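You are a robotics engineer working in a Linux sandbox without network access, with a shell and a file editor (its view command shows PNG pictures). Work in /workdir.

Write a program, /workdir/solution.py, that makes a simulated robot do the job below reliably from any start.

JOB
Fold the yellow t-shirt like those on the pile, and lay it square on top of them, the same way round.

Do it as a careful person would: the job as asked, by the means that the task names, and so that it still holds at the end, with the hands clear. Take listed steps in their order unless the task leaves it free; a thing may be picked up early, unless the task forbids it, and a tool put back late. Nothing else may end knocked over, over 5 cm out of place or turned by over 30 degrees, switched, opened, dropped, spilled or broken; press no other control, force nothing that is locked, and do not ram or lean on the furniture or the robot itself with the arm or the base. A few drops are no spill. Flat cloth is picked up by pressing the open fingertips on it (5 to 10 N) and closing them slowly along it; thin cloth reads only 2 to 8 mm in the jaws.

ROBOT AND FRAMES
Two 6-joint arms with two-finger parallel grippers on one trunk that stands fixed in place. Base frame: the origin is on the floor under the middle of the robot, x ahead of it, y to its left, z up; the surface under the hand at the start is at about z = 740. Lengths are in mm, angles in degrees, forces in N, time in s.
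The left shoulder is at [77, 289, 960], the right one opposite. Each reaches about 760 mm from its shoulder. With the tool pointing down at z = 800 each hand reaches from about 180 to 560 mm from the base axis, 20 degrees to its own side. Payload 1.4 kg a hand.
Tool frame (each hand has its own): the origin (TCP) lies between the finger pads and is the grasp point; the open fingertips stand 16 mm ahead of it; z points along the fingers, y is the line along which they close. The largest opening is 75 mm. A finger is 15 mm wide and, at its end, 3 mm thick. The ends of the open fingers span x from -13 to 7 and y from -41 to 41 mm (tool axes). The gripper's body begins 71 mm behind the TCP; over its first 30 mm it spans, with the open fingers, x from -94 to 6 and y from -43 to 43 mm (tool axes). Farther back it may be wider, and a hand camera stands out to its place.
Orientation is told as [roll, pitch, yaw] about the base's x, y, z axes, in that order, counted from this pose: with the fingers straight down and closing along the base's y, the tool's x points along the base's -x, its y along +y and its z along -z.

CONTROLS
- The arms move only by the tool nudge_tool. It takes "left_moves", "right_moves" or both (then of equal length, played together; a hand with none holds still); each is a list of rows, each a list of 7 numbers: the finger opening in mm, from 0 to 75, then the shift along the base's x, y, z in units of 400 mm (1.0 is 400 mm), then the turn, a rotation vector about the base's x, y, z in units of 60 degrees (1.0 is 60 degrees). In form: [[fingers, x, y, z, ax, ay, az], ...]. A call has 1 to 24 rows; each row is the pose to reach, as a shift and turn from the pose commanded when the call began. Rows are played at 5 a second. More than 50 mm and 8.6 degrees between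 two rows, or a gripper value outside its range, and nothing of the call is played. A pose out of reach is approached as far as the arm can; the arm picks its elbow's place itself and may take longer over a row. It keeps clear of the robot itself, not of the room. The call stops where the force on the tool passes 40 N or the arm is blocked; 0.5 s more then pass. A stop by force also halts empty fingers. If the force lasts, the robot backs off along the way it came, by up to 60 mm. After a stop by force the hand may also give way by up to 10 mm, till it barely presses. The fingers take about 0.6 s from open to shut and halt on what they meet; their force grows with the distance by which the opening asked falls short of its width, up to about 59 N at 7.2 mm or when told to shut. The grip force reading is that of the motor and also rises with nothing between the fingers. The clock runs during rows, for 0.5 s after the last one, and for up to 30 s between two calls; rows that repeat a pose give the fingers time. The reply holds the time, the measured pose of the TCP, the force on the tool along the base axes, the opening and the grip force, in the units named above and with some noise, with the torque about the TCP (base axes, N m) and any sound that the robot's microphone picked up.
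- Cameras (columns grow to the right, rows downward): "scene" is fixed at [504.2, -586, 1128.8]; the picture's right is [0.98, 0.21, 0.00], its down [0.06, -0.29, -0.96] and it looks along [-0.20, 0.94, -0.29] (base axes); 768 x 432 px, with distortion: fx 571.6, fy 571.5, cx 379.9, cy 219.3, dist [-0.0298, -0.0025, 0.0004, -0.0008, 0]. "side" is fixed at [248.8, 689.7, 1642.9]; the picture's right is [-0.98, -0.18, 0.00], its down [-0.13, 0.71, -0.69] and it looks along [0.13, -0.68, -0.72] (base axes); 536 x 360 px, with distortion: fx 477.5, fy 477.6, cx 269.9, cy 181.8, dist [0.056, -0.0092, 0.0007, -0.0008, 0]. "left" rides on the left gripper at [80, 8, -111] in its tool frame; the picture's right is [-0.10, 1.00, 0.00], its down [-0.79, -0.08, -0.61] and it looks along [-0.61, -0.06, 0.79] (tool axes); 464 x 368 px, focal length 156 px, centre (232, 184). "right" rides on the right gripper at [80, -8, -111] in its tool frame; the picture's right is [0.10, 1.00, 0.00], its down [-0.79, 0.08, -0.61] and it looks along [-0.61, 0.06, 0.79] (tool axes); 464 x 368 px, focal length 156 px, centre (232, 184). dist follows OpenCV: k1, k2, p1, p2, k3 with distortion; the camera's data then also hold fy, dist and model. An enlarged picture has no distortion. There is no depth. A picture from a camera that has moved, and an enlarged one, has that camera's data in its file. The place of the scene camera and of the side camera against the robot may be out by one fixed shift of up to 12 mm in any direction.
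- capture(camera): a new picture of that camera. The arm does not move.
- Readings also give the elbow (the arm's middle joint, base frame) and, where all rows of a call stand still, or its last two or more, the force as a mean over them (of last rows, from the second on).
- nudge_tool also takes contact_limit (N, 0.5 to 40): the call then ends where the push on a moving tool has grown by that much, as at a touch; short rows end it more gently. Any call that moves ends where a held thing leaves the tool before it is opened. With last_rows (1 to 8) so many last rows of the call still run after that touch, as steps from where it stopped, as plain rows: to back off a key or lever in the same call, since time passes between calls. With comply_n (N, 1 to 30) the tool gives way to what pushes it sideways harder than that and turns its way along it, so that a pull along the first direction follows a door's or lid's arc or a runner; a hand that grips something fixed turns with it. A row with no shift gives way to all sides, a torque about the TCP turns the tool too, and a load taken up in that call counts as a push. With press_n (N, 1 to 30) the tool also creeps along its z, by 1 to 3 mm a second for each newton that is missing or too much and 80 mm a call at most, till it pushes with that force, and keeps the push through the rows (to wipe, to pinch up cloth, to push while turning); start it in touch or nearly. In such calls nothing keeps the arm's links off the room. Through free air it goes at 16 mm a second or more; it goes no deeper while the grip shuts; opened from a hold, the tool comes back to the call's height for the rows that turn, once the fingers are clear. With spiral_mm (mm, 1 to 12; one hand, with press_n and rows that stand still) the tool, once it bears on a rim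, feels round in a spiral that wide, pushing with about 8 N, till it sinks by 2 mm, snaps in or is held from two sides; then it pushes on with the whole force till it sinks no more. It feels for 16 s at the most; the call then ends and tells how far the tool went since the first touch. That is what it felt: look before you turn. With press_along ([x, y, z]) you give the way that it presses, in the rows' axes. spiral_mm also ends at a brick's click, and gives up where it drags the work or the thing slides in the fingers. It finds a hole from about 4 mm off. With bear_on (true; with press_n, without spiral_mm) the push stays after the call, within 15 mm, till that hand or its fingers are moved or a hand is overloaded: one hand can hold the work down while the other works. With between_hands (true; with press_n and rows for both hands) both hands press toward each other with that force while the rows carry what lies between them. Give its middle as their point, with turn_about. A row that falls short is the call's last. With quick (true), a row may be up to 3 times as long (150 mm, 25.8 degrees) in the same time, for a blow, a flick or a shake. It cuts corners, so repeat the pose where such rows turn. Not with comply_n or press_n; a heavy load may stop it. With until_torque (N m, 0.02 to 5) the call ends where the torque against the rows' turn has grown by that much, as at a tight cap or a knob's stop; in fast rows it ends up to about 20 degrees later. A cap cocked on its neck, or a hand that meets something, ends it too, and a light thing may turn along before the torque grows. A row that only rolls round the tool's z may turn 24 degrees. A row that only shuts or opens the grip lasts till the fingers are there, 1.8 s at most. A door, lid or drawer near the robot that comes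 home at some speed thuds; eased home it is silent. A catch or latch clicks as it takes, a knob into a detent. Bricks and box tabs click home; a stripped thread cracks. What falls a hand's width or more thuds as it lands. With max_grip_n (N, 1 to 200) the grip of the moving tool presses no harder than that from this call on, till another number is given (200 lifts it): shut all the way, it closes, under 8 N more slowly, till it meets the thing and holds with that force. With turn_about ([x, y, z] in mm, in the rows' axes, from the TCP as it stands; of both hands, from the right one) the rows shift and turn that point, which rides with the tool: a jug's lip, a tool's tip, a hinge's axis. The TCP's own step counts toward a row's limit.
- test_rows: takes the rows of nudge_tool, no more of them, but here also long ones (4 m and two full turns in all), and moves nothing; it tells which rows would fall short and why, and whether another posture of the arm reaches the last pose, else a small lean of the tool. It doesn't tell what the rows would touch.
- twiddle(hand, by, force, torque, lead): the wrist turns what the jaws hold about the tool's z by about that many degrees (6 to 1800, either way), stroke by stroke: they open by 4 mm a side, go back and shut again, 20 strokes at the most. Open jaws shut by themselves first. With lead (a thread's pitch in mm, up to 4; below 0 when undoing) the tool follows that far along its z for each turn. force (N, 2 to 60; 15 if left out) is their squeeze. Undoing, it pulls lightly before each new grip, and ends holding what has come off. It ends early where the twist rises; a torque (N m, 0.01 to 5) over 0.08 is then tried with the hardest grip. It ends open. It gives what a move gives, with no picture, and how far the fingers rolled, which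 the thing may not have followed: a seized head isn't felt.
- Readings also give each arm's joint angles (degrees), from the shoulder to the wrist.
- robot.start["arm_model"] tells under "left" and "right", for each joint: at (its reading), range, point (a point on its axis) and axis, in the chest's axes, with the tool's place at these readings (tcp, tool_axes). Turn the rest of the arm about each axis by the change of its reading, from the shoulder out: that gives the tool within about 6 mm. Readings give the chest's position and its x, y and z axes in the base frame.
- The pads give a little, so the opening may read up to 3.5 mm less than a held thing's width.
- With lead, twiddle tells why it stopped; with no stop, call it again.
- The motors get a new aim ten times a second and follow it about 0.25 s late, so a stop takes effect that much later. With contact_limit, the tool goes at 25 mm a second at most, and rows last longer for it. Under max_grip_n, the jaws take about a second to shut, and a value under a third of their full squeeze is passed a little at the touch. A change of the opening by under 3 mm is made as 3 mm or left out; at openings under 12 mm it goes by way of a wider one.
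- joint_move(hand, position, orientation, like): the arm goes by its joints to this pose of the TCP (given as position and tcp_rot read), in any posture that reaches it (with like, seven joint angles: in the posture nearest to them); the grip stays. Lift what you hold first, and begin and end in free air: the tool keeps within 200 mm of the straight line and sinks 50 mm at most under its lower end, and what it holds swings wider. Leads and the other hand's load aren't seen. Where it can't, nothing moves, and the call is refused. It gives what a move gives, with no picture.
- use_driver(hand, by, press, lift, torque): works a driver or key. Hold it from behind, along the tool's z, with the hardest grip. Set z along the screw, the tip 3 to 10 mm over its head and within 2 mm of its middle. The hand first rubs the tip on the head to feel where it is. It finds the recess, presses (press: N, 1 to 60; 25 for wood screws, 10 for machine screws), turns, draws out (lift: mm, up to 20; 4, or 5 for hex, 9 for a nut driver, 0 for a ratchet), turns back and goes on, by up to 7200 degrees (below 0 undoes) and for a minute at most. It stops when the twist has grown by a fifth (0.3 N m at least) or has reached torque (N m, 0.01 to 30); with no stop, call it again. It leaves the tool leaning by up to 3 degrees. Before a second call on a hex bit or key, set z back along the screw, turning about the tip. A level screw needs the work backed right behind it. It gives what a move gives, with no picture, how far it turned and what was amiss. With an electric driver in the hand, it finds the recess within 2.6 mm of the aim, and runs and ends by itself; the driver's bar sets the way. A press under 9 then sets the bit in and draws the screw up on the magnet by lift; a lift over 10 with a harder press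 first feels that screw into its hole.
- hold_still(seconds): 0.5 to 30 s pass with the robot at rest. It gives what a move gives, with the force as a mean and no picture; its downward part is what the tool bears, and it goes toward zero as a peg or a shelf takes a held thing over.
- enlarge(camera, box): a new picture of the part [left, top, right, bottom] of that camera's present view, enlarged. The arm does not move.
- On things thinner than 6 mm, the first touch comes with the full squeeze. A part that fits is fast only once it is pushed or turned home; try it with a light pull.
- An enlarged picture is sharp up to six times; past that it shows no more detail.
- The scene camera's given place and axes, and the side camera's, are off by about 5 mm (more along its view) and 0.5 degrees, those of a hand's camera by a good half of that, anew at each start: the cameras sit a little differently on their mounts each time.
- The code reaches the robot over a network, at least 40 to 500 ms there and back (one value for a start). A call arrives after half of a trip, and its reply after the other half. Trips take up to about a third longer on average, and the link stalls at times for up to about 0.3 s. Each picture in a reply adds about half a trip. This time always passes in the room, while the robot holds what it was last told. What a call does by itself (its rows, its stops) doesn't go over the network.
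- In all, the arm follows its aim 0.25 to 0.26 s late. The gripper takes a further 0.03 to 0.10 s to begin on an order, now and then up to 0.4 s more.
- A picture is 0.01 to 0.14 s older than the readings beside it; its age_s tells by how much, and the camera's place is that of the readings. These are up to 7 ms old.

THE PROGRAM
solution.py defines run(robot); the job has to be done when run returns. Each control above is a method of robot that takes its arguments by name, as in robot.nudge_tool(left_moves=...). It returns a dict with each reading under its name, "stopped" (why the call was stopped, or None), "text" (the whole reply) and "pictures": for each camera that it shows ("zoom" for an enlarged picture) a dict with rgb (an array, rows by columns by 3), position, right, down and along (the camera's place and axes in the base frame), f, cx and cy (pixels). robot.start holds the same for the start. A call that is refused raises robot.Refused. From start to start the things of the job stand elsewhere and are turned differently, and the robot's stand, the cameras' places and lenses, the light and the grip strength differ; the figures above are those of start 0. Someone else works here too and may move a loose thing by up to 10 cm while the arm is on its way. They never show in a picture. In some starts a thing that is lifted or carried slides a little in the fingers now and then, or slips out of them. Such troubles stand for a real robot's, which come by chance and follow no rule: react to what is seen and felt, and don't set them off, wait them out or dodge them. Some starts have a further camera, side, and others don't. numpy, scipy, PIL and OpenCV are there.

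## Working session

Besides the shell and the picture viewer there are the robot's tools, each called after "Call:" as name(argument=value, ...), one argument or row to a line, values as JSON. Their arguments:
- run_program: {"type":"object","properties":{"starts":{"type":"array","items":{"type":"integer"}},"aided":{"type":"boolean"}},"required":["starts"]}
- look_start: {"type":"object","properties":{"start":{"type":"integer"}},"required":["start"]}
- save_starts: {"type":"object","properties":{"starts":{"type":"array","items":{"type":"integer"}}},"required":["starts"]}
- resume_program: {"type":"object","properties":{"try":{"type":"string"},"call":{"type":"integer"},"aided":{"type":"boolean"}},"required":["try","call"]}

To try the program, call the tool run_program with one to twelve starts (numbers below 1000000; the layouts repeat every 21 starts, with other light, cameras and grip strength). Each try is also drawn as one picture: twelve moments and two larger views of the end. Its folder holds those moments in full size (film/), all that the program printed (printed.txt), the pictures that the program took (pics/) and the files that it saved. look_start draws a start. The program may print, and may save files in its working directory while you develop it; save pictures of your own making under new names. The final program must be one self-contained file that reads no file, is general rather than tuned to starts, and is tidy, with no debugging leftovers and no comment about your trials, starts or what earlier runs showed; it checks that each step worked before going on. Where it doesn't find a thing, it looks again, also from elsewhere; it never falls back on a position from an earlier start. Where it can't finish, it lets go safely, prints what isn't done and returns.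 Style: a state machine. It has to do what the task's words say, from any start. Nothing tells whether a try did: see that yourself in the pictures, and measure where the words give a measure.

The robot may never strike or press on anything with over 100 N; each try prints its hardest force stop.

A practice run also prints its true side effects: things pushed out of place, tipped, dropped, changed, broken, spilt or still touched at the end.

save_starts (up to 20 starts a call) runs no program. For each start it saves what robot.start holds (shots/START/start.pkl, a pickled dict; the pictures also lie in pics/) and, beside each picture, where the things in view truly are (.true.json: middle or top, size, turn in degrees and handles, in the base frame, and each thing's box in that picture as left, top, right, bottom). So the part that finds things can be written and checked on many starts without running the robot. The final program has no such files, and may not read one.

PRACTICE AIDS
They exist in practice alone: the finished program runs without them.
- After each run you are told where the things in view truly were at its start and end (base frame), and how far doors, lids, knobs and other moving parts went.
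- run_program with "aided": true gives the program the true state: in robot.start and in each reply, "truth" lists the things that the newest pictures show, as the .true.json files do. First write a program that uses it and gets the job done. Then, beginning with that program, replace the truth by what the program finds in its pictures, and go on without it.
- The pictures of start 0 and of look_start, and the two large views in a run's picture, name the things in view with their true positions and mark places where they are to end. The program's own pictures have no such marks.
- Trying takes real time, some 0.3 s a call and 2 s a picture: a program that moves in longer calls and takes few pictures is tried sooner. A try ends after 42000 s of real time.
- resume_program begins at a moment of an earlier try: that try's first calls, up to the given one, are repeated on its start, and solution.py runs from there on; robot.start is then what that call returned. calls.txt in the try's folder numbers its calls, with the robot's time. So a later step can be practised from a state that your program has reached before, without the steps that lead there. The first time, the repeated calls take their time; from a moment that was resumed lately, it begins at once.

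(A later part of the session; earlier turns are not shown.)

View /workdir/runs/069_start94500/film.png

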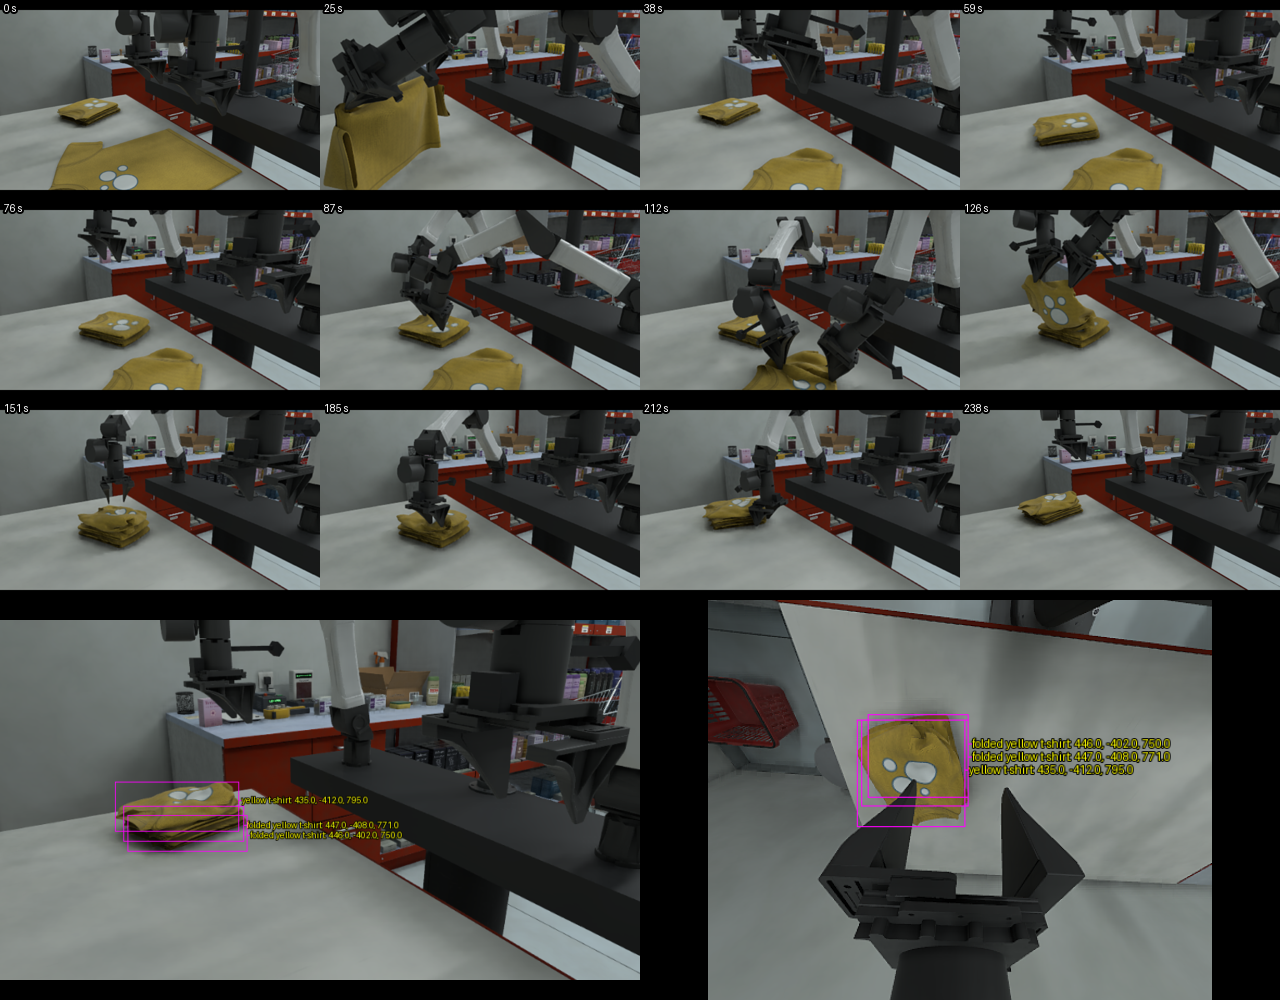

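```bash
cd /workdir && wc -l dev/core.py dev/see.py dev/plan.py dev/job.py && cat dev/core.py
```

```text
  330 dev/core.py
  201 dev/see.py
  309 dev/plan.py
  281 dev/job.py
 1121 total
"""Folds the yellow t-shirt like those on the pile and lays it square on top of them.

Both hands lift the open shirt by its middle and lay it down halved, print up. The pile is drawn to where both hands
reach it. The halved shirt is lifted by one side, laid on the pile in thirds and patted smooth. Last, the pile is pushed
back to where it stood. Lengths are in mm, angles in degrees and forces in N, all in the base frame.
"""
from collections import Counter
from contextlib import suppress
from dataclasses import dataclass, replace
from itertools import chain, islice, permutations, takewhile

import cv2
import numpy as np
from scipy import ndimage
from scipy.linalg import block_diag
from scipy.spatial.transform import Rotation

HANDS = ("left", "right")
TABLE = 740.0
UP = np.array([0.0, 0.0, 1.0])
SIDE = {"left": 1, "right": -1}


# ---------------------------------------------------------------- geometry

def axes(heading):
    """Unit vectors along a heading and to its left."""
    c, s = np.cos(np.radians(heading)), np.sin(np.radians(heading))
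    return np.array([c, s]), np.array([-s, c])


def heading_of(d):
    return float(np.degrees(np.arctan2(d[1], d[0])))


def wrap(angle):
    return (angle + 180.0) % 360.0 - 180.0


def above(xy, height):
    return np.array([xy[0], xy[1], TABLE + height])


def from_rpy(rpy):
    return Rotation.from_euler("xyz", rpy, degrees=True).as_matrix() @ np.diag([-1.0, 1.0, -1.0])


def to_rpy(rot):
    return Rotation.from_matrix(rot @ np.diag([-1.0, 1.0, -1.0])).as_euler("xyz", degrees=True)


def facing(yaw, forward=0.0):
    """Tool pointing down, turned by yaw, with the fingers leaning forward."""
    return from_rpy([0.0, -forward, yaw])


def leaned(rot, toward, angle):
    """The tool tilted so that its fingers lean toward a level direction."""
    axis = np.cross(-UP, [toward[0], toward[1], 0.0]) / np.hypot(toward[0], toward[1])
    return Rotation.from_rotvec(axis * angle, degrees=True).as_matrix() @ rot


def turn_between(a, b):
    return Rotation.from_matrix(b @ a.T).as_rotvec(degrees=True)


def blend(a, b, t):
    return Rotation.from_rotvec(turn_between(a, b) * t, degrees=True).as_matrix() @ a


@dataclass(frozen=True)
class Frame:
    """A place and a heading on the table."""
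    origin: np.ndarray
    heading: float

    def at(self, ahead, left):
        u, v = axes(self.heading)
        return self.origin + np.multiply.outer(ahead, u) + np.multiply.outer(left, v)

    def local(self, xy):
        return (np.asarray(xy)[..., :2] - self.origin) @ np.array(axes(self.heading)).T

    def shifted(self, ahead=0.0, left=0.0):
        return Frame(self.at(ahead, left), self.heading)

    def toward(self, other, t):
        return Frame(self.origin + (other.origin - self.origin) * t,
                     self.heading + wrap(other.heading - self.heading) * t)

    def near(self, other, distance, angle):
        return np.linalg.norm(other.origin - self.origin) < distance and abs(wrap(other.heading - self.heading)) < angle


# -------------------------------------------------------------- kinematics

SHOULDER = {"left": np.array([60.0, 300.0, 960.0]), "right": np.array([60.0, -300.0, 960.0])}
UPPER_ARM, FOREARM, WRIST, ELBOW_OFFSET = 264.0, 252.2, 74.0, 13.75
TIP_AHEAD = 16.0
ROLL_LIMIT = 118.0
LEAST_BEND = 32.0  # a straighter elbow turns friction into large force readings
WRIST_TO_TIP = np.array([44.0, 0.0, 166.3 + TIP_AHEAD])
JOINT_LAG = np.array([0.35, 1.3, 1.05, 1.0, 0.87, 0.9])           # degrees, from friction
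JOINT_STIFFNESS = np.array([80.0, 80.0, 60.0, 12.0, 12.0, 12.0])  # N m / rad
JOINT_SAG = np.array([0.0, 0.19, 0.27, 0.0, 0.0, 1.8])            # degrees for each mm a degree lowers the hand
HAND_WEIGHT_AT = np.array([-35.0, 0.0, -125.0])
CROSSBAR = np.array([[-80.0, -430.0, 805.0], [162.0, 430.0, 862.0]])
TOOL_BALLS = np.array(
    [[0, 25, -16, 12], [0, -25, -16, 12], [88, 0, -137, 22], [45, 0, -136, 12],
     [-44, 0, -146, 34], [-44, 0, -186, 34], [-25, 22, -66, 20], [-25, -22, -66, 20]]
    + [[x, y, -102, 19] for x in (-78, -44, -10) for y in (-27, 27)], float)


def slope(azimuth, elevation):
    a, e = np.radians([azimuth, elevation])
    return np.array([np.cos(a) * np.cos(e), np.sin(a) * np.cos(e), np.sin(e)])


def joints_for(hand, tip, rot):
    """Joint angles that put the fingertips there; a pose too far off overstretches the elbow."""
    wrist = tip - rot @ WRIST_TO_TIP - SHOULDER[hand]
    azimuth, z = heading_of(wrist), rot[:, 2]
    out = slope(azimuth, 0)
    sway = np.degrees(np.arcsin(np.clip(z @ slope(azimuth + 90, 0), -1, 1)))
    down = heading_of([z @ out, -z[2]])
    r, h = (wrist - WRIST * slope(azimuth, -down)) @ np.array([out, UP]).T - [20.0, 0.0]
    cos_bend = (r * r + h * h - UPPER_ARM ** 2 - FOREARM ** 2) / (2 * UPPER_ARM * FOREARM)
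    bend = np.arccos(np.clip(cos_bend, -1, 1)) - 2 * max(cos_bend - 1, 0)
    shoulder = 90 - heading_of([r, h]) - heading_of([UPPER_ARM + FOREARM * np.cos(bend), FOREARM * np.sin(bend)])
    elbow = np.degrees(bend) + ELBOW_OFFSET
    front = slope(azimuth, 90 - down)
    roll = heading_of([-rot[:, 0] @ front, -rot[:, 0] @ np.cross(front, z)])
    return np.array([azimuth, shoulder, elbow, down + 90 - shoulder - elbow, sway, roll])


def links(hand, q):
    """Elbow, end of the forearm, wrist, fingertips and the tool's axes at these joint angles."""
    down = q[1] + q[2] + q[3] - 90
    elbow = SHOULDER[hand] + 20 * slope(q[0], 0) + UPPER_ARM * slope(q[0], 90 - q[1])
    fore = elbow + FOREARM * slope(q[0], 90 - q[1] - q[2] + ELBOW_OFFSET)
    wrist = fore + WRIST * slope(q[0], -down)
    sway, roll = np.radians(q[4:])
    front = slope(q[0], 90 - down)
    z = slope(q[0], -down) * np.cos(sway) + slope(q[0] + 90, 0) * np.sin(sway)
    x = -front * np.cos(roll) - np.cross(front, z) * np.sin(roll)
    rot = np.column_stack([x, np.cross(z, x), z])
    return elbow, fore, wrist, wrist + rot @ WRIST_TO_TIP, rot


def joint_margins(hand, tip, rot):
    """Degrees left to each joint limit and to a stretched elbow."""
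    q = joints_for(hand, tip, rot)
    return np.array([118 - q[1], q[1] + 88, q[2] - ELBOW_OFFSET - LEAST_BEND, 175 - q[2],
                     88 - abs(q[3]), 88 - abs(q[4]), ROLL_LIMIT - abs(q[5])])


def joint_room(hand, tip, rot):
    return joint_margins(hand, tip, rot).min()


def body_balls(hand, tip, rot):
    """Balls (x, y, z, radius) that cover the hand and the forearm."""
    q = joints_for(hand, tip, rot)
    elbow, fore, wrist = links(hand, q)[:3]
    arm = [wrist + 45 * slope(q[0], 180 - q[1] - q[2] - q[3]), (wrist + fore) / 2]
    arm += [elbow + (fore - elbow) * t for t in np.linspace(0, 1, 5)]
    return np.vstack([np.column_stack([tip + TOOL_BALLS[:, :3] @ rot.T, TOOL_BALLS[:, 3]]),
                      np.column_stack([arm, [36, 36, 55, 52, 45, 38, 36]])])


def crossbar_gap(balls):
    outside = np.maximum(np.maximum(CROSSBAR[0] - balls[:, :3], balls[:, :3] - CROSSBAR[1]), 0)
    return (np.linalg.norm(outside, axis=1) - balls[:, 3]).min()


def arms_gap(a, b):
    return (np.linalg.norm(a[:, None, :3] - b[None, :, :3], axis=2) - a[:, None, 3] - b[None, :, 3]).min()


def in_reach(hand, tip, rot, room=5.0):
    """The orientation, rolled back and leaned away from the shoulder as little as it takes to reach the place."""
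    limit = ROLL_LIMIT - room - 1
    for angle in range(0, 72, 2):
        tilted = leaned(rot, tip - SHOULDER[hand], angle)
        for _ in range(3):
            roll = joints_for(hand, tip, tilted)[5]
            if abs(roll) <= limit:
                break
            tilted = tilted @ Rotation.from_euler("z", roll - np.clip(roll, -limit, limit), degrees=True).as_matrix()
        if joint_room(hand, tip, tilted) >= room:
            return tilted
    return rot


def joint_effects(hand, q, point=np.zeros(3)):
    """Turn and shift of a point on the tool (tool axes, from the fingertips) for a degree at each joint."""
    (tip, rot), *moved = (links(hand, q + step)[3:] for step in 0.01 * np.eye(7, 6, -1))
    return np.array([np.r_[turn_between(rot, r), t - tip + (r - rot) @ point] for t, r in moved]).T / 0.01


def give_for(hand, q, force):
    """Joint offsets that make the soft arm put this force on the fingertips."""
    return np.degrees(np.degrees(force @ joint_effects(hand, q)[3:]) / 1000 / JOINT_STIFFNESS)


def reading_error(hand, tip, rot, point=np.zeros(3)):
    """Turn and shift of a point on the tool from where it is read: for each joint's offset, and by the arm's weight."""
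    q, true_at = joints_for(hand, tip, rot), joints_for(hand, above([400, SIDE[hand] * 300], 60), facing(0))
    effects, zeroed = joint_effects(hand, q, point), joint_effects(hand, true_at) * (np.arange(6) > 2)[:, None]
    load = joint_effects(hand, true_at, HAND_WEIGHT_AT)[5] - joint_effects(hand, q, HAND_WEIGHT_AT)[5]
    return effects - zeroed, effects @ (JOINT_SAG * load)


# -------------------------------------------------------------------- arms

@dataclass(frozen=True)
class Pose:
    """Where the fingertips are to be, their opening and their push on what lies below."""
    tip: np.ndarray
    rot: np.ndarray
    gap: float
    push: float = 0.0

    def toward(self, other, t):
        return Pose(self.tip + (other.tip - self.tip) * t, blend(self.rot, other.rot, t),
                    self.gap + (other.gap - self.gap) * t, self.push + (other.push - self.push) * t)

    def same_as(self, other):
        return np.allclose(self.tip, other.tip, atol=1) and np.allclose(self.rot, other.rot, atol=0.01)


class Halted(Exception):
    """A move did not run to its end."""


class Arms:
    """Plays paths of fingertip poses, leading each joint by what friction holds it back."""

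    def __init__(self, robot):
        self.robot, self.reading = robot, robot.start
        self.pose, self.sent, self.lead, self.adrift = {}, {}, {}, []
        self.offsets = {hand: np.zeros(6) for hand in HANDS}
        for hand in HANDS:
            self.adopt(hand, min(self.opening(hand), 75.0))

    def read(self, hand, gap=0.0):
        rot = from_rpy(self.reading[hand + "_tcp_rot"])
        return Pose(np.array(self.reading[hand + "_position"]) + TIP_AHEAD * rot[:, 2], rot, gap)

    def corrected(self, hand, pose, sign=1):
        """The true pose for a reading; with sign -1, the reading for a true pose."""
        effects, sag = reading_error(hand, pose.tip, pose.rot)
        turn, shift = np.split(sign * (effects @ self.offsets[hand] + sag), 2)
        return replace(pose, tip=pose.tip + shift, rot=Rotation.from_rotvec(turn, degrees=True).as_matrix() @ pose.rot)

    def tip(self, hand):
        return self.corrected(hand, self.read(hand)).tip

    def opening(self, hand):
        return self.reading[hand + "_finger_gap"]

    def adopt(self, hand, gap):
        self.sent[hand] = self.read(hand, gap)
        self.pose[hand] = self.corrected(hand, self.sent[hand])
        self.lead[hand] = np.zeros(6)

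    def change(self, hand, shift=(0, 0, 0), **fields):
        return replace(self.pose[hand], **{"tip": self.pose[hand].tip + shift, **fields})

    def move(self, paths, step=40.0, turn=6.5, hold=0):
        """paths: for each hand a pose or a list of poses; the hands pass them together."""
        paths = {h: p if isinstance(p, list) else [p] for h, p in paths.items()}
        rows = []
        for goals in zip(*paths.values()):
            legs = {h: (self.pose[h], goal) for h, goal in zip(paths, goals)}
            count = self.row_count(legs, step, turn)
            for k in range(1, count + 1):
                aims = {h: self.aim(h, a.toward(b, k / count)) for h, (a, b) in legs.items()}
                jumps = {h: ((rows[-1] if rows else self.sent)[h], aims[h]) for h in aims}
                parts = self.row_count(jumps, 49.0, 8.5)
                rows += [{h: a.toward(b, j / parts) for h, (a, b) in jumps.items()} for j in range(1, parts + 1)]
        rows += rows[-1:] * hold
        for first in range(0, len(rows), 24):
            self.play(rows[first:first + 24])

    @staticmethod
    def row_count(legs, step, turn):
        return int(max(1, *(np.ceil(max(np.linalg.norm(tcp(b) - tcp(a)) / step,
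                                        np.linalg.norm(turn_between(a.rot, b.rot)) / turn))
                            for a, b in legs.values())))

    def aim(self, hand, pose):
        """The command that brings the hand to this pose from the one before."""
        readings = (self.corrected(hand, p, -1) for p in (self.pose[hand], pose))
        before, q = (joints_for(hand, p.tip, in_reach(hand, p.tip, p.rot, 1.5)) for p in readings)
        self.lead[hand] = np.clip(self.lead[hand] + (q - before) / 0.25, -1, 1)
        self.pose[hand] = pose
        q = q + self.lead[hand] * JOINT_LAG + give_for(hand, q, -pose.push * UP)
        q[2] = max(q[2], ELBOW_OFFSET + 14)
        return Pose(*links(hand, q)[3:], pose.gap)

    def play(self, rows):
        moves = {h + "_moves": [[float(x) for x in (row[h].gap, *(tcp(row[h]) - tcp(self.sent[h])) / 400,
                                                    *turn_between(self.sent[h].rot, row[h].rot) / 60)]
                                for row in rows] for h in rows[0]}
        self.reading = self.robot.nudge_tool(**moves)
        self.sent.update(rows[-1])
        self.check(rows[0])

    def check(self, moved):
        """A stop puts the commands of both hands near their readings; a pose out of reach, of those that moved."""
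        if self.reading["stopped"] or "out of reach" in self.reading["text"]:
            for hand in HANDS if self.reading["stopped"] else moved:
                self.adopt(hand, self.sent[hand].gap)
            self.adrift = list(HANDS)
            raise Halted(self.reading["stopped"] or "a pose was out of reach")

    def anchor(self):
        """Rows are relative, so a halt leaves the commands a little unsure; an absolute move settles them."""
        while self.adrift:
            hand = self.adrift.pop()
            with suppress(self.robot.Refused):
                self.reading = self.robot.joint_move(hand=hand, position=tcp(self.sent[hand]).tolist(),
                                                     orientation=to_rpy(self.sent[hand].rot).tolist(),
                                                     like=list(self.reading[hand + "_joint angles"]))
                self.check([hand])


def tcp(pose):
    return pose.tip - TIP_AHEAD * pose.rot[:, 2]
```

```bash
cd /workdir && cat dev/job.py
```

```text
# ----------------------------------------------------------------- the job

class Job:
    """Each state does one step, checks it and returns the next state."""

    PARKED = {h: Pose(above([330, SIDE[h] * 330], 240), facing(0), 75.0) for h in HANDS}

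    def __init__(self, robot):
        self.robot, self.arms, self.eyes = robot, Arms(robot), Eyes()
        self.shirt = self.halved = self.pile = self.home = None
        self.laid = False
        self.trail, self.attempts, self.undone = [], Counter(), []

    def run(self):
        state = self.survey
        while state:
            try:
                state = state()
            except (Halted, Unfinished, self.robot.Refused) as trouble:
                state = self.recover(state, trouble)
        for step in self.undone:
            print("Not done:", step)

    def recover(self, state, trouble):
        """Sets down what is held and frees the hands; then tries the step anew, or gives it up and tidies."""
        with suppress(Halted, self.robot.Refused):
            self.set_down()
        with suppress(Halted, self.robot.Refused):
            self.let_go([h for h in HANDS if self.arms.pose[h].tip[2] < TABLE + 120], 30)
        self.attempts["recover"] += 1
        if not isinstance(trouble, Unfinished) and self.attempts["recover"] <= 6:
            if state == self.fold_onto_pile:
                return self.smooth if self.laid else self.check_halved
            return self.survey if state == self.halve else state
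        self.undone.append(f"{state.__name__.replace('_', ' ')} ({trouble})")
        if state == self.park:
            return None
        return self.return_pile if self.home and state != self.return_pile else self.park

    def attempt(self, step, most):
        self.attempts[step] += 1
        if self.attempts[step] > most:
            raise Unfinished(f"could not {step}")
        return self.attempts[step]

    # ---- seeing

    def view(self, hand, reply):
        return View(hand, reply["pictures"][hand], self.arms.read(hand))

    def look(self, *hands):
        return [self.view(hand, self.robot.capture(camera=hand)) for hand in hands]

    def locate(self, pattern, views, guess=None, covered=None):
        """The pattern's pose in these pictures, or None."""
        frame, score = self.eyes.search(views, pattern, guess, covered)
        if score < 0.25:
            return None
        frame, agreement = self.eyes.fit(views, pattern, frame)
        self.arms.offsets = dict(zip(HANDS, self.eyes.errors[:, :6]))
        return frame if agreement > pattern.enough else None

    def find(self, pattern, hand, guess, covered=None):
        """Looks down on the thing, and from other places if it is not where it was expected; gives pose and picture."""
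        for shift, swing in (([0, 0], 0), ([0, 0], 30), ([-60, -90], 0), ([-60, 90], 0)):
            self.travel({**self.PARKED, hand: overlooking(hand, guess.origin + shift, swing)})
            views = self.look(hand)
            frame = self.locate(pattern, views, guess, covered)
            if frame:
                return frame, views
        raise Unfinished(f"could not find the {pattern.name}")

    def find_pile(self):
        self.pile, views = self.find(STACK if self.laid else PILE, "right", self.pile, self.under_halved)
        return views

    def find_halved(self):
        self.halved, views = self.find(HALVED, "left", self.halved, self.under_pile)
        return views

    def under_halved(self, places):
        return HALVED.covers(self.halved, places) & (not self.laid)

    def under_pile(self, places):
        return STACK.covers(self.pile, places)

    # ---- moving

    def travel(self, goals, height=130.0):
        """Takes the hands to their goals through free air, one after the other if they would meet."""
        goals = {h: goal for h, goal in goals.items() if not self.arms.pose[h].same_as(goal)}
        for routes in best_way(self.arms.pose, goals, height) if goals else []:
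            self.arms.move(routes, step=45, turn=7.5, hold=1)
        self.arms.anchor()

    def near_down(self, goals):
        """Lowers the fingertips to just above the goals; returns the shifts that make up for their misses."""
        self.arms.move({h: replace(p, tip=p.tip + 16 * UP) for h, p in goals.items()}, step=22, hold=1)
        return {h: (self.arms.pose[h].tip - self.arms.tip(h)) * 0.8 for h in goals}

    def press(self, goals, push):
        """Sets the fingertips on the goals and leans on them."""
        miss = self.near_down(goals)
        self.arms.move({h: [replace(p, tip=p.tip + miss[h] + height * UP, push=push * part)
                            for height, part in ((8, 0), (0, 0), (0, 0.5), (0, 1))] for h, p in goals.items()}, hold=1)

    def pinch(self, goals, least):
        """Gathers the cloth between the fingers; a hand that gets too little gathers a bit more, else both let go."""
        for push, most in ((7, 75), (9, 32), (10, 36)):
            self.press({h: replace(p, gap=min(p.gap, most)) for h, p in goals.items()}, push)
            self.arms.move({h: self.arms.change(h, gap=0) for h in goals})
            self.arms.move({h: self.arms.change(h, push=0) for h in goals}, hold=1)
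            goals = {h: p for h, p in goals.items() if self.arms.opening(h) < least[h]}
            if not goals:
                return True
            self.let_go(goals, 30)
        self.let_go(HANDS, 30)
        return False

    def let_go(self, hands, gap):
        self.trail = []
        self.arms.move({h: self.arms.change(h, gap=max(gap, self.arms.pose[h].gap)) for h in hands})
        back = {h: self.arms.change(h, 5 * UP - 25 * self.arms.pose[h].rot[:, 2], push=0) for h in hands}
        self.arms.move({h: [back[h], raised(h, back[h], 35)] for h in hands}, step=25)

    def spread(self):
        """Half the distance between the hands that keeps the held cloth taut."""
        return np.linalg.norm(self.arms.tip("left") - self.arms.tip("right")) / 2 + 4

    def carry(self, stations, step):
        """Takes the held cloth through the stations, going on after one stop, and checks that both hands have it."""
        self.trail = (self.trail or [dict(self.arms.pose)]) + stations
        try:
            self.arms.move(by_hand(stations), step=step)
        except Halted:
            self.arms.move(by_hand(stations[min(self.nearest(stations) + 1, len(stations) - 1):]), step=step * 0.7)
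        if min(map(self.arms.opening, HANDS)) < 1.2:
            raise Halted("the shirt slipped out of a hand")

    def nearest(self, stations):
        return int(np.argmin([np.linalg.norm(station["left"].tip - self.arms.tip("left")) for station in stations]))

    def set_down(self):
        """Takes held cloth back the way it came."""
        if self.trail:
            self.arms.move(by_hand(self.trail[self.nearest(self.trail)::-1]), step=22)
            self.let_go(HANDS, 26)

    # ---- states

    def survey(self):
        """Finds the open shirt and the pile, from another place each time."""
        count = self.attempt("find the open shirt and the pile", 4)
        views = [self.view(h, self.robot.start) for h in HANDS] if count == 1 else []
        ahead, left = [(380, 40), (340, -100), (400, 120), (380, 0)][count - 1]
        self.travel({h: reaching(h, above([ahead, left + SIDE[h] * 120], 290), facing(0, 12), 75.0) for h in HANDS})
        views += self.look(*HANDS)
        self.shirt = self.locate(FLAT, views)
        if self.shirt is None:
            return self.survey
        pile, score = self.eyes.search(views, PILE, None, lambda places: FLAT.covers(self.shirt, places))
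        self.pile = pile if score > 0.45 else self.pile
        return self.grip_shirt if self.pile else self.survey

    def grip_shirt(self):
        """Looks again from close by and pinches the shirt on its fold line."""
        self.attempt("pick up the shirt", 5)
        expected = self.shirt
        self.travel({h: raised(h, p, 55) for h, p in middle_grips(expected).items()})
        self.shirt = self.locate(FLAT, self.look(*HANDS), expected)
        if self.shirt is None:
            return self.survey
        if not self.shirt.near(expected, 20, 5):
            return self.grip_shirt
        return self.halve if self.pinch(middle_grips(self.shirt), {"left": 2.0, "right": 2.0}) else self.grip_shirt

    def halve(self):
        """Lays the shirt down folded across, with its lower half underneath."""
        for stations, step in zip(halving(self.shirt, self.spread()), (25, 22, 18)):
            self.carry(stations, step)
        self.let_go(HANDS, 26)
        self.halved = HALVING_PLACE.shifted(HALF_LENGTH - 8)
        return self.check_halved

    def check_halved(self):
        """Goes on only if the shirt shows the outline and the print of a halved one."""
        self.find_halved()
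        return self.draw_pile

    def draw_pile(self):
        """Slides the pile by its top till both hands reach all of it, and notes where it stood."""
        self.find_pile()
        if self.pile.near(FOLDING_PLACE, 22, 9):
            return self.grip_halved
        self.attempt("bring the pile within reach of both hands", 6)
        paths, goal = sliding(self.pile)
        self.travel({h: raised(h, path[0], 60) for h, path in paths.items()})
        seen = self.locate(PILE, self.look("right"), self.pile, self.under_halved)
        if seen and not seen.near(self.pile, 20, 8):
            return self.draw_pile
        self.home = self.home or self.pile
        self.press({h: path[0] for h, path in paths.items()}, 6)
        self.pile = self.pile.toward(goal, 0.5)
        pressing = {h: [replace(p, push=6) for p in path[1:]] for h, path in paths.items()}
        self.arms.move(pressing, step=18, turn=4, hold=1)
        self.pile = goal
        self.arms.move({h: [path[-1], raised(h, path[-1], 50)] for h, path in paths.items()}, step=25)
        return self.draw_pile

    def grip_halved(self):
        """Pinches all layers of the halved shirt on the line that becomes its right edge."""
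        self.attempt("pick up the halved shirt", 5)
        overview = self.find_halved()
        self.travel({h: raised(h, p, 50) for h, p in side_grips(self.halved).items()})
        seen = self.locate(HALVED, overview + self.look(*HANDS), self.halved, self.under_pile)
        if seen is None or not seen.near(self.halved, 25, 8):
            return self.grip_halved
        self.halved = seen
        return self.fold_onto_pile if self.pinch(side_grips(seen), {"left": 3.0, "right": 3.7}) else self.grip_halved

    def fold_onto_pile(self):
        """Lays the shirt twice: the first time shakes its layers into line."""
        line, spread = self.halved.shifted(GRIP_MIDDLE, SIDE_GRIP), self.spread()
        self.carry(hoisting(line, spread), 28)
        self.carry(bringing(line, self.pile, spread), 25)
        for stations, step in ((LAY_DOWN, 22), (FOLD_OVER, 20), (LIFT_OFF, 25), (LAY_DOWN, 22), (FOLD_OVER, 16)):
            self.carry(over_pile(self.pile, spread, stations), step)
        self.laid = True
        self.let_go(HANDS, 24)
        return self.smooth

    def smooth(self):
        """Stretches and pats the creases out of the folded shirt."""
        path = smoothing(self.pile)
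        self.travel({"left": self.PARKED["left"], "right": path[0]})
        self.arms.move({"right": path}, step=25, hold=1)
        return self.inspect

    def inspect(self):
        """Checks that the print lies flat in the middle of the pile and that no cloth hangs over."""
        pile = self.pile
        views = self.find_pile()
        shirt, agreement = self.eyes.fit(views, PRINT, self.pile)
        if agreement > PRINT.enough and shirt.near(pile, 30, 12) and self.eyes.overhang(views[0], pile) <= 25:
            return self.return_pile if self.home else self.park
        self.attempt("lay the shirt neat and square on the pile", 1)
        self.pile = pile
        return self.smooth

    def return_pile(self):
        """Pushes the pile back by its sides, looking after each push, till it is where it stood."""
        self.find_pile()
        pushes = min(self.attempts["push the pile back"], 4)
        if self.pile.near(self.home, 22 + 4 * pushes, 14 + 2 * pushes):
            return self.park
        found = push_home(self.pile, self.home, 2.6, spare=20) or push_home(self.pile, self.home, 2.6)
        if not found and self.pile.near(self.home, 38, 22):
            return self.park
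        self.attempt("push the pile back", 9)
        found = found or push_round(self.pile, self.home)
        if not found:
            raise Unfinished("found no way to push the pile back")
        push, path = found
        self.travel({"right": raised("right", path[0], 85)})
        miss = self.near_down({"right": path[0]})["right"]
        path = [replace(p, tip=p.tip + miss * (k < 2)) for k, p in enumerate(path)]
        self.pile = push.frame(0.5)
        self.arms.move({"right": path[:-1]}, step=14, turn=6, hold=1)
        self.pile = push.frame(1)
        self.arms.move({"right": [path[-1], raised("right", path[-1], 85)]}, step=30)
        return self.return_pile

    def park(self):
        """Takes the hands clear."""
        self.travel(self.PARKED)


def run(robot):
    Job(robot).run()
```

```bash
cd /workdir && cat dev/see.py
```

```text
# ------------------------------------------------------------------ shapes

class Pattern:
    """A flat shape's outline and printed dots in its own frame (ahead = toward the collar)."""

    def __init__(self, name, half_outline, dots, height, enough, fit_to=("outline", "dots"), firm=(np.inf, np.inf)):
        self.name, self.enough, self.fit_to = name, enough, fit_to
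        half = np.array(half_outline, float)
        self.outline = np.vstack([half, half[::-1] * [1, -1]])
        self.dots, self.height, self.firm = np.array(dots, float), height, firm
        self.radius = np.linalg.norm(half, axis=1).max()

    def to_outline(self, points):
        """Distance to the outline, negative inside."""
        sides = np.roll(self.outline, -1, 0) - self.outline
        rel = points[:, None] - self.outline
        along = np.clip((rel * sides).sum(-1) / np.maximum((sides * sides).sum(-1), 1e-9), 0, 1)
        distance = np.linalg.norm(rel - along[..., None] * sides, axis=-1).min(1)
        spans = (rel[..., 1] > 0) != (rel[..., 1] > sides[:, 1])
        ahead = (rel[..., 0] * sides[:, 1] - rel[..., 1] * sides[:, 0]) * sides[:, 1] < 0
        return np.where((spans & ahead).sum(1) % 2, -distance, distance)

    def to_dots(self, points):
        return (np.linalg.norm(points[:, None] - self.dots[:, :2], axis=-1) - self.dots[:, 2]).min(1)

    def distance(self, points):
        """Distance to the yellow part, negative inside."""
        distances = {"outline": self.to_outline(points), "dots": -self.to_dots(points)}
        return np.max([distances[part] for part in self.fit_to], axis=0)

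    def expected(self, points):
        """+1 where the shape is yellow, below 0 on its dots and just outside it."""
        outside = self.to_outline(points)
        dots = self.to_dots(points)
        return np.where(dots < 0, -4.0, np.where(outside < 0, 1.0 + 2 * (dots < 12), -1.0 * (outside < 30)))

    def covers(self, frame, places):
        """Which of a grid of places lie under or right beside the shape."""
        return self.to_outline(frame.local(places).reshape(-1, 2)).reshape(places.shape[:-1]) < 12

    def keeps_shape(self, points):
        """Which points lie in the part that does not crumple."""
        return np.all(np.abs(points) < self.firm, axis=1)


FOLD_AT = 222.0
SHIRT_EDGE = np.array([[0, 166.3], [262, 165.3], [247, 203.7], [336, 260], [391, 165.7], [432, 64.6],
                       [442, 55.6], [431.5, 31], [428.3, 0]])
SHIRT_DOTS = np.array([[279.7, 24.2, 33.3], [305.7, -23.6, 23.7], [258.4, -32.8, 15.0], [331.6, 15.4, 11.7]])
HALF_LENGTH = (442 - FOLD_AT) / 2
HALVED_EDGE = np.vstack([[FOLD_AT, 166], [262, 166], [300, 215], [345, 215], SHIRT_EDGE[4:]])
PILE_HALF = np.array([114.5, 94.5])
PILE_EDGE = [[-116, 0], [-113, 70], [-101, 88], [84, 91], [95, 61], [105, 51], [97, 27], [94, 0]]
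STACK_EDGE = [[-115, 0], [-115, 70], [-108, 92], [88, 92], [100, 61], [109, 52], [102, 27], [99, 0]]
FLAT = Pattern("shirt", SHIRT_EDGE - [FOLD_AT, 0], SHIRT_DOTS - [FOLD_AT, 0, 0], 3.0, 0.8)
HALVED = Pattern("halved shirt", HALVED_EDGE - [FOLD_AT + HALF_LENGTH, 0], SHIRT_DOTS - [FOLD_AT + HALF_LENGTH, 0, 0],
                 12.0, 0.5, firm=[150, 115])
PILE = Pattern("pile", PILE_EDGE, SHIRT_DOTS - [332.5, -1.5, 0], 33.0, 0.8)
STACK = Pattern("pile", STACK_EDGE, HALVED.dots, 55.0, 0.35, fit_to=["outline"])
PRINT = Pattern("print", STACK_EDGE, HALVED.dots, 66.0, 0.5, fit_to=["dots"])


# ------------------------------------------------------------------ vision

class View:
    """A hand camera's picture, sorted into yellow cloth, the robot's dark parts and the rest."""

    def __init__(self, hand, picture, pose):
        self.hand, self.position = hand, np.array(picture["position"], float)
        joints, self.sag = reading_error(hand, pose.tip, pose.rot, (self.position - pose.tip) @ pose.rot)
        self.effects = np.hstack([joints, block_diag(pose.rot, pose.rot)])
        self.axes = np.column_stack([picture["right"], picture["down"], picture["along"]])
        self.focal, self.centre = picture["f"], np.array([picture["cx"], picture["cy"]]) - 0.5
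        rgb = cv2.GaussianBlur(np.asarray(picture["rgb"], np.float32), (0, 0), 0.7)
        red, green, blue = np.moveaxis(rgb, -1, 0)
        tint, light = np.minimum(red, 1.2 * green) - blue, rgb.max(-1)
        core = ndimage.binary_opening((tint > 0.42 * light + 6) & (green > 0.62 * red))
        high, low = ndimage.maximum_filter(tint * core, 7), np.minimum(ndimage.minimum_filter(tint, 7), 0)
        self.tint = (tint - low) / np.maximum(high - low, 1) * ndimage.binary_dilation(core, iterations=3)
        self.yellow = core | (self.tint > 0.5)
        usual = np.median(light[core]) if core.any() else 120.0
        self.dark = ndimage.binary_dilation((light < 0.45 * usual) & ~self.yellow, iterations=2)
        self.edges, self.outward = self.border()

    def camera(self, error):
        """Place and axes of the camera, given its turn and shift from the reading."""
        turn, shift = np.split(error + self.sag, 2)
        return self.position + shift, Rotation.from_rotvec(turn, degrees=True).as_matrix() @ self.axes

    def ground(self, camera, pixels, height):
        position, turn = camera
        rays = np.column_stack([(pixels - self.centre) / self.focal, np.ones(len(pixels))]) @ turn.T
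        return position[:2] + rays[:, :2] * (TABLE + height - position[2]) / np.minimum(rays[:, 2:], -0.05)

    def evidence(self, camera, xy, height):
        """For a grid of places: +1 where the picture shows yellow, -1 where it does not, 0 where it cannot tell."""
        position, turn = camera
        local = (np.dstack([xy, np.full(xy.shape[:2], TABLE + height)]) - position) @ turn
        pixels = np.clip(self.centre + self.focal * local[..., :2] / np.maximum(local[..., 2:], 1e-3), -9, 9999)
        picture = np.where(self.yellow, 1, np.where(self.dark, 0, -1)).astype(np.float32)
        return cv2.remap(picture, pixels.astype(np.float32), None, cv2.INTER_LINEAR)

    def border(self):
        """Pixels, to a fraction, where the cloth ends on something other than the robot, and the way out of it."""
        points, slopes = [], [ndimage.gaussian_filter(self.tint, 1.0, order) for order in ((0, 1), (1, 0))]
        for down, right in ((1, 0), (0, 1)):
            rows, cols = np.nonzero(np.diff(self.yellow, axis=right))
            a, b = self.tint[rows, cols], self.tint[rows + down, cols + right]
            good = ((a > 0.5) != (b > 0.5)) & ~self.dark[rows, cols] & ~self.dark[rows + down, cols + right]
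            rows, cols, part = rows[good], cols[good], (0.5 - a[good]) / (b - a)[good]
            points.append(np.column_stack([cols + part * right, rows + part * down] + [-s[rows, cols] for s in slopes]))
        return np.hsplit(np.vstack(points), 2)

    def places(self, pattern, x, pixels):
        """Pixels in the pattern's frame; x holds that frame, the camera's turn and shift, and the edges' blur."""
        return Frame(x[:2], x[2]).local(self.ground(self.camera(x[3:9]), pixels, pattern.height))

    def edges_near(self, pattern, x, gate):
        local = self.places(pattern, x, self.edges)
        close = np.flatnonzero((np.abs(pattern.distance(local)) < gate) & pattern.keeps_shape(local))
        return close[::len(close) // 250 + 1]

    def misfit(self, pattern, x, gate):
        """For each edge point near the pattern: its weighted miss in pixels, and how that changes with x."""
        close = self.edges_near(pattern, x, gate)
        pixels, outward = self.edges[close], self.outward[close]
        miss, *beside = (pattern.distance(self.places(pattern, x, pixels + d)) for d in ([0, 0], [0.3, 0], [0, 0.3]))
        rise = (np.array(beside) - miss).T / 0.3
        per_pixel = np.maximum(np.linalg.norm(rise, axis=1), 0.7)
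        alike = (rise * outward).sum(1) > 0.6 * per_pixel * np.linalg.norm(outward, axis=1)
        weight = 0.6 * alike / np.sqrt(1 + (miss / np.maximum(gate / 5, 0.5 * per_pixel)) ** 2)
        slopes = [(pattern.distance(self.places(pattern, x + d, pixels)) - miss) / 0.02 for d in 0.02 * np.eye(9, 10)]
        return (np.array([miss - x[9] * per_pixel, *slopes, -per_pixel]) * weight / per_pixel).T

    def agreement(self, pattern, x):
        misses = pattern.distance(self.places(pattern, x, self.edges[self.edges_near(pattern, x, 25)]))
        return np.mean(np.abs(misses) < 5) if len(misses) > 60 else 0.0


def grid(first, second):
    return np.dstack(np.meshgrid(first, second, indexing="ij"))


class Eyes:
    """Finds the shapes in the hand cameras' pictures and learns how far each arm is off its readings."""

    CELL = 6.0
    TABLE_GRID = grid(np.arange(0, 1000, CELL), np.arange(-850, 750, CELL))
    USUAL_ERRORS = [0.35, 0.35, 0.35, 2, 2, 2, 0.3, 0.3, 0.1, 2.3, 2.3, 2]  # joints, turn and shift of the camera

    def __init__(self):
        self.errors, self.certainty = np.zeros((2, 12)), np.diag(1 / np.tile(self.USUAL_ERRORS, 2))

    def camera(self, view):
        return view.camera(view.effects @ self.errors[HANDS.index(view.hand)])

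    def search(self, views, pattern, guess=None, covered=None):
        """The pose at which the pattern suits any one of the pictures best, and how well (1 at most)."""
        reach = np.ceil((pattern.radius + 30) / self.CELL)
        cells = grid(*2 * [np.arange(-reach, reach + 1) * self.CELL])
        maps = [v.evidence(self.camera(v), self.TABLE_GRID, pattern.height) for v in views]
        if covered is not None:
            maps = [np.where(covered(self.TABLE_GRID), np.minimum(m, 0), m) for m in maps]
        best = None, -1.0
        for heading in np.arange(-180, 180, 8) if guess is None else guess.heading + np.arange(-48, 49, 4):
            stencil = pattern.expected(Frame(np.zeros(2), heading).local(cells).reshape(-1, 2))
            stencil = (stencil / np.abs(stencil).sum()).reshape(cells.shape[:2]).astype(np.float32)
            for evidence in maps:
                scores = cv2.filter2D(evidence, -1, stencil, borderType=cv2.BORDER_CONSTANT)
                if scores.max() > best[1]:
                    best = Frame(self.TABLE_GRID.reshape(-1, 2)[scores.argmax()], float(heading)), scores.max()
        return best

    def fit(self, views, pattern, frame):
        """Fits the pattern to the cloth's edges; returns its pose and the best picture's share of edges that agree."""
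        own = np.tile([0.3, 0.3, 0.3, 1.5, 1.5, 1 + pattern.height / 6, 0.4], len(views))
        prior = block_diag(np.eye(3) / 100, self.certainty, np.diag(1 / own))
        x = start = np.r_[frame.origin, frame.heading, self.errors.ravel(), 0 * own]
        maps = np.zeros((len(views), 10, len(x)))
        for i, view in enumerate(views):
            maps[i, :3, :3] = np.eye(3)
            maps[i, 3:9, 3:27] = np.kron(np.eye(2)[HANDS.index(view.hand)], view.effects)
            maps[i, 3:, 27 + 7 * i:34 + 7 * i] = np.eye(7)
        for gate in (40, 35, 30, 25, 18, 12, 8, 8):
            misfits = [view.misfit(pattern, m @ x, gate) for view, m in zip(views, maps)]
            slopes = np.vstack([prior] + [misfit[:, 1:] @ m for misfit, m in zip(misfits, maps)])
            misses = np.concatenate([prior @ (x - start)] + [misfit[:, 0] for misfit in misfits])
            x = x - np.linalg.lstsq(slopes, misses, rcond=None)[0]
        agreement = max(view.agreement(pattern, m @ x) for view, m in zip(views, maps))
        if pattern is FLAT and agreement > pattern.enough:
            spread = np.linalg.inv(slopes.T @ slopes)[3:27, 3:27]
            self.errors, self.certainty = x[3:27].reshape(2, 12), np.linalg.cholesky(np.linalg.inv(spread)).T
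        return Frame(x[:2], wrap(x[2])), agreement

    def overhang(self, view, frame):
        """How far yellow cloth stands out beyond a pile that lies at this frame."""
        cells = grid(*2 * [np.arange(-200.0, 201.0, 2.0)])
        yellow = view.evidence(self.camera(view), frame.at(cells[..., 0], cells[..., 1]), STACK.height) > 0
        return (np.abs(cells) - PILE_HALF).max(-1)[ndimage.binary_opening(yellow, iterations=2)].max(initial=-99)
```

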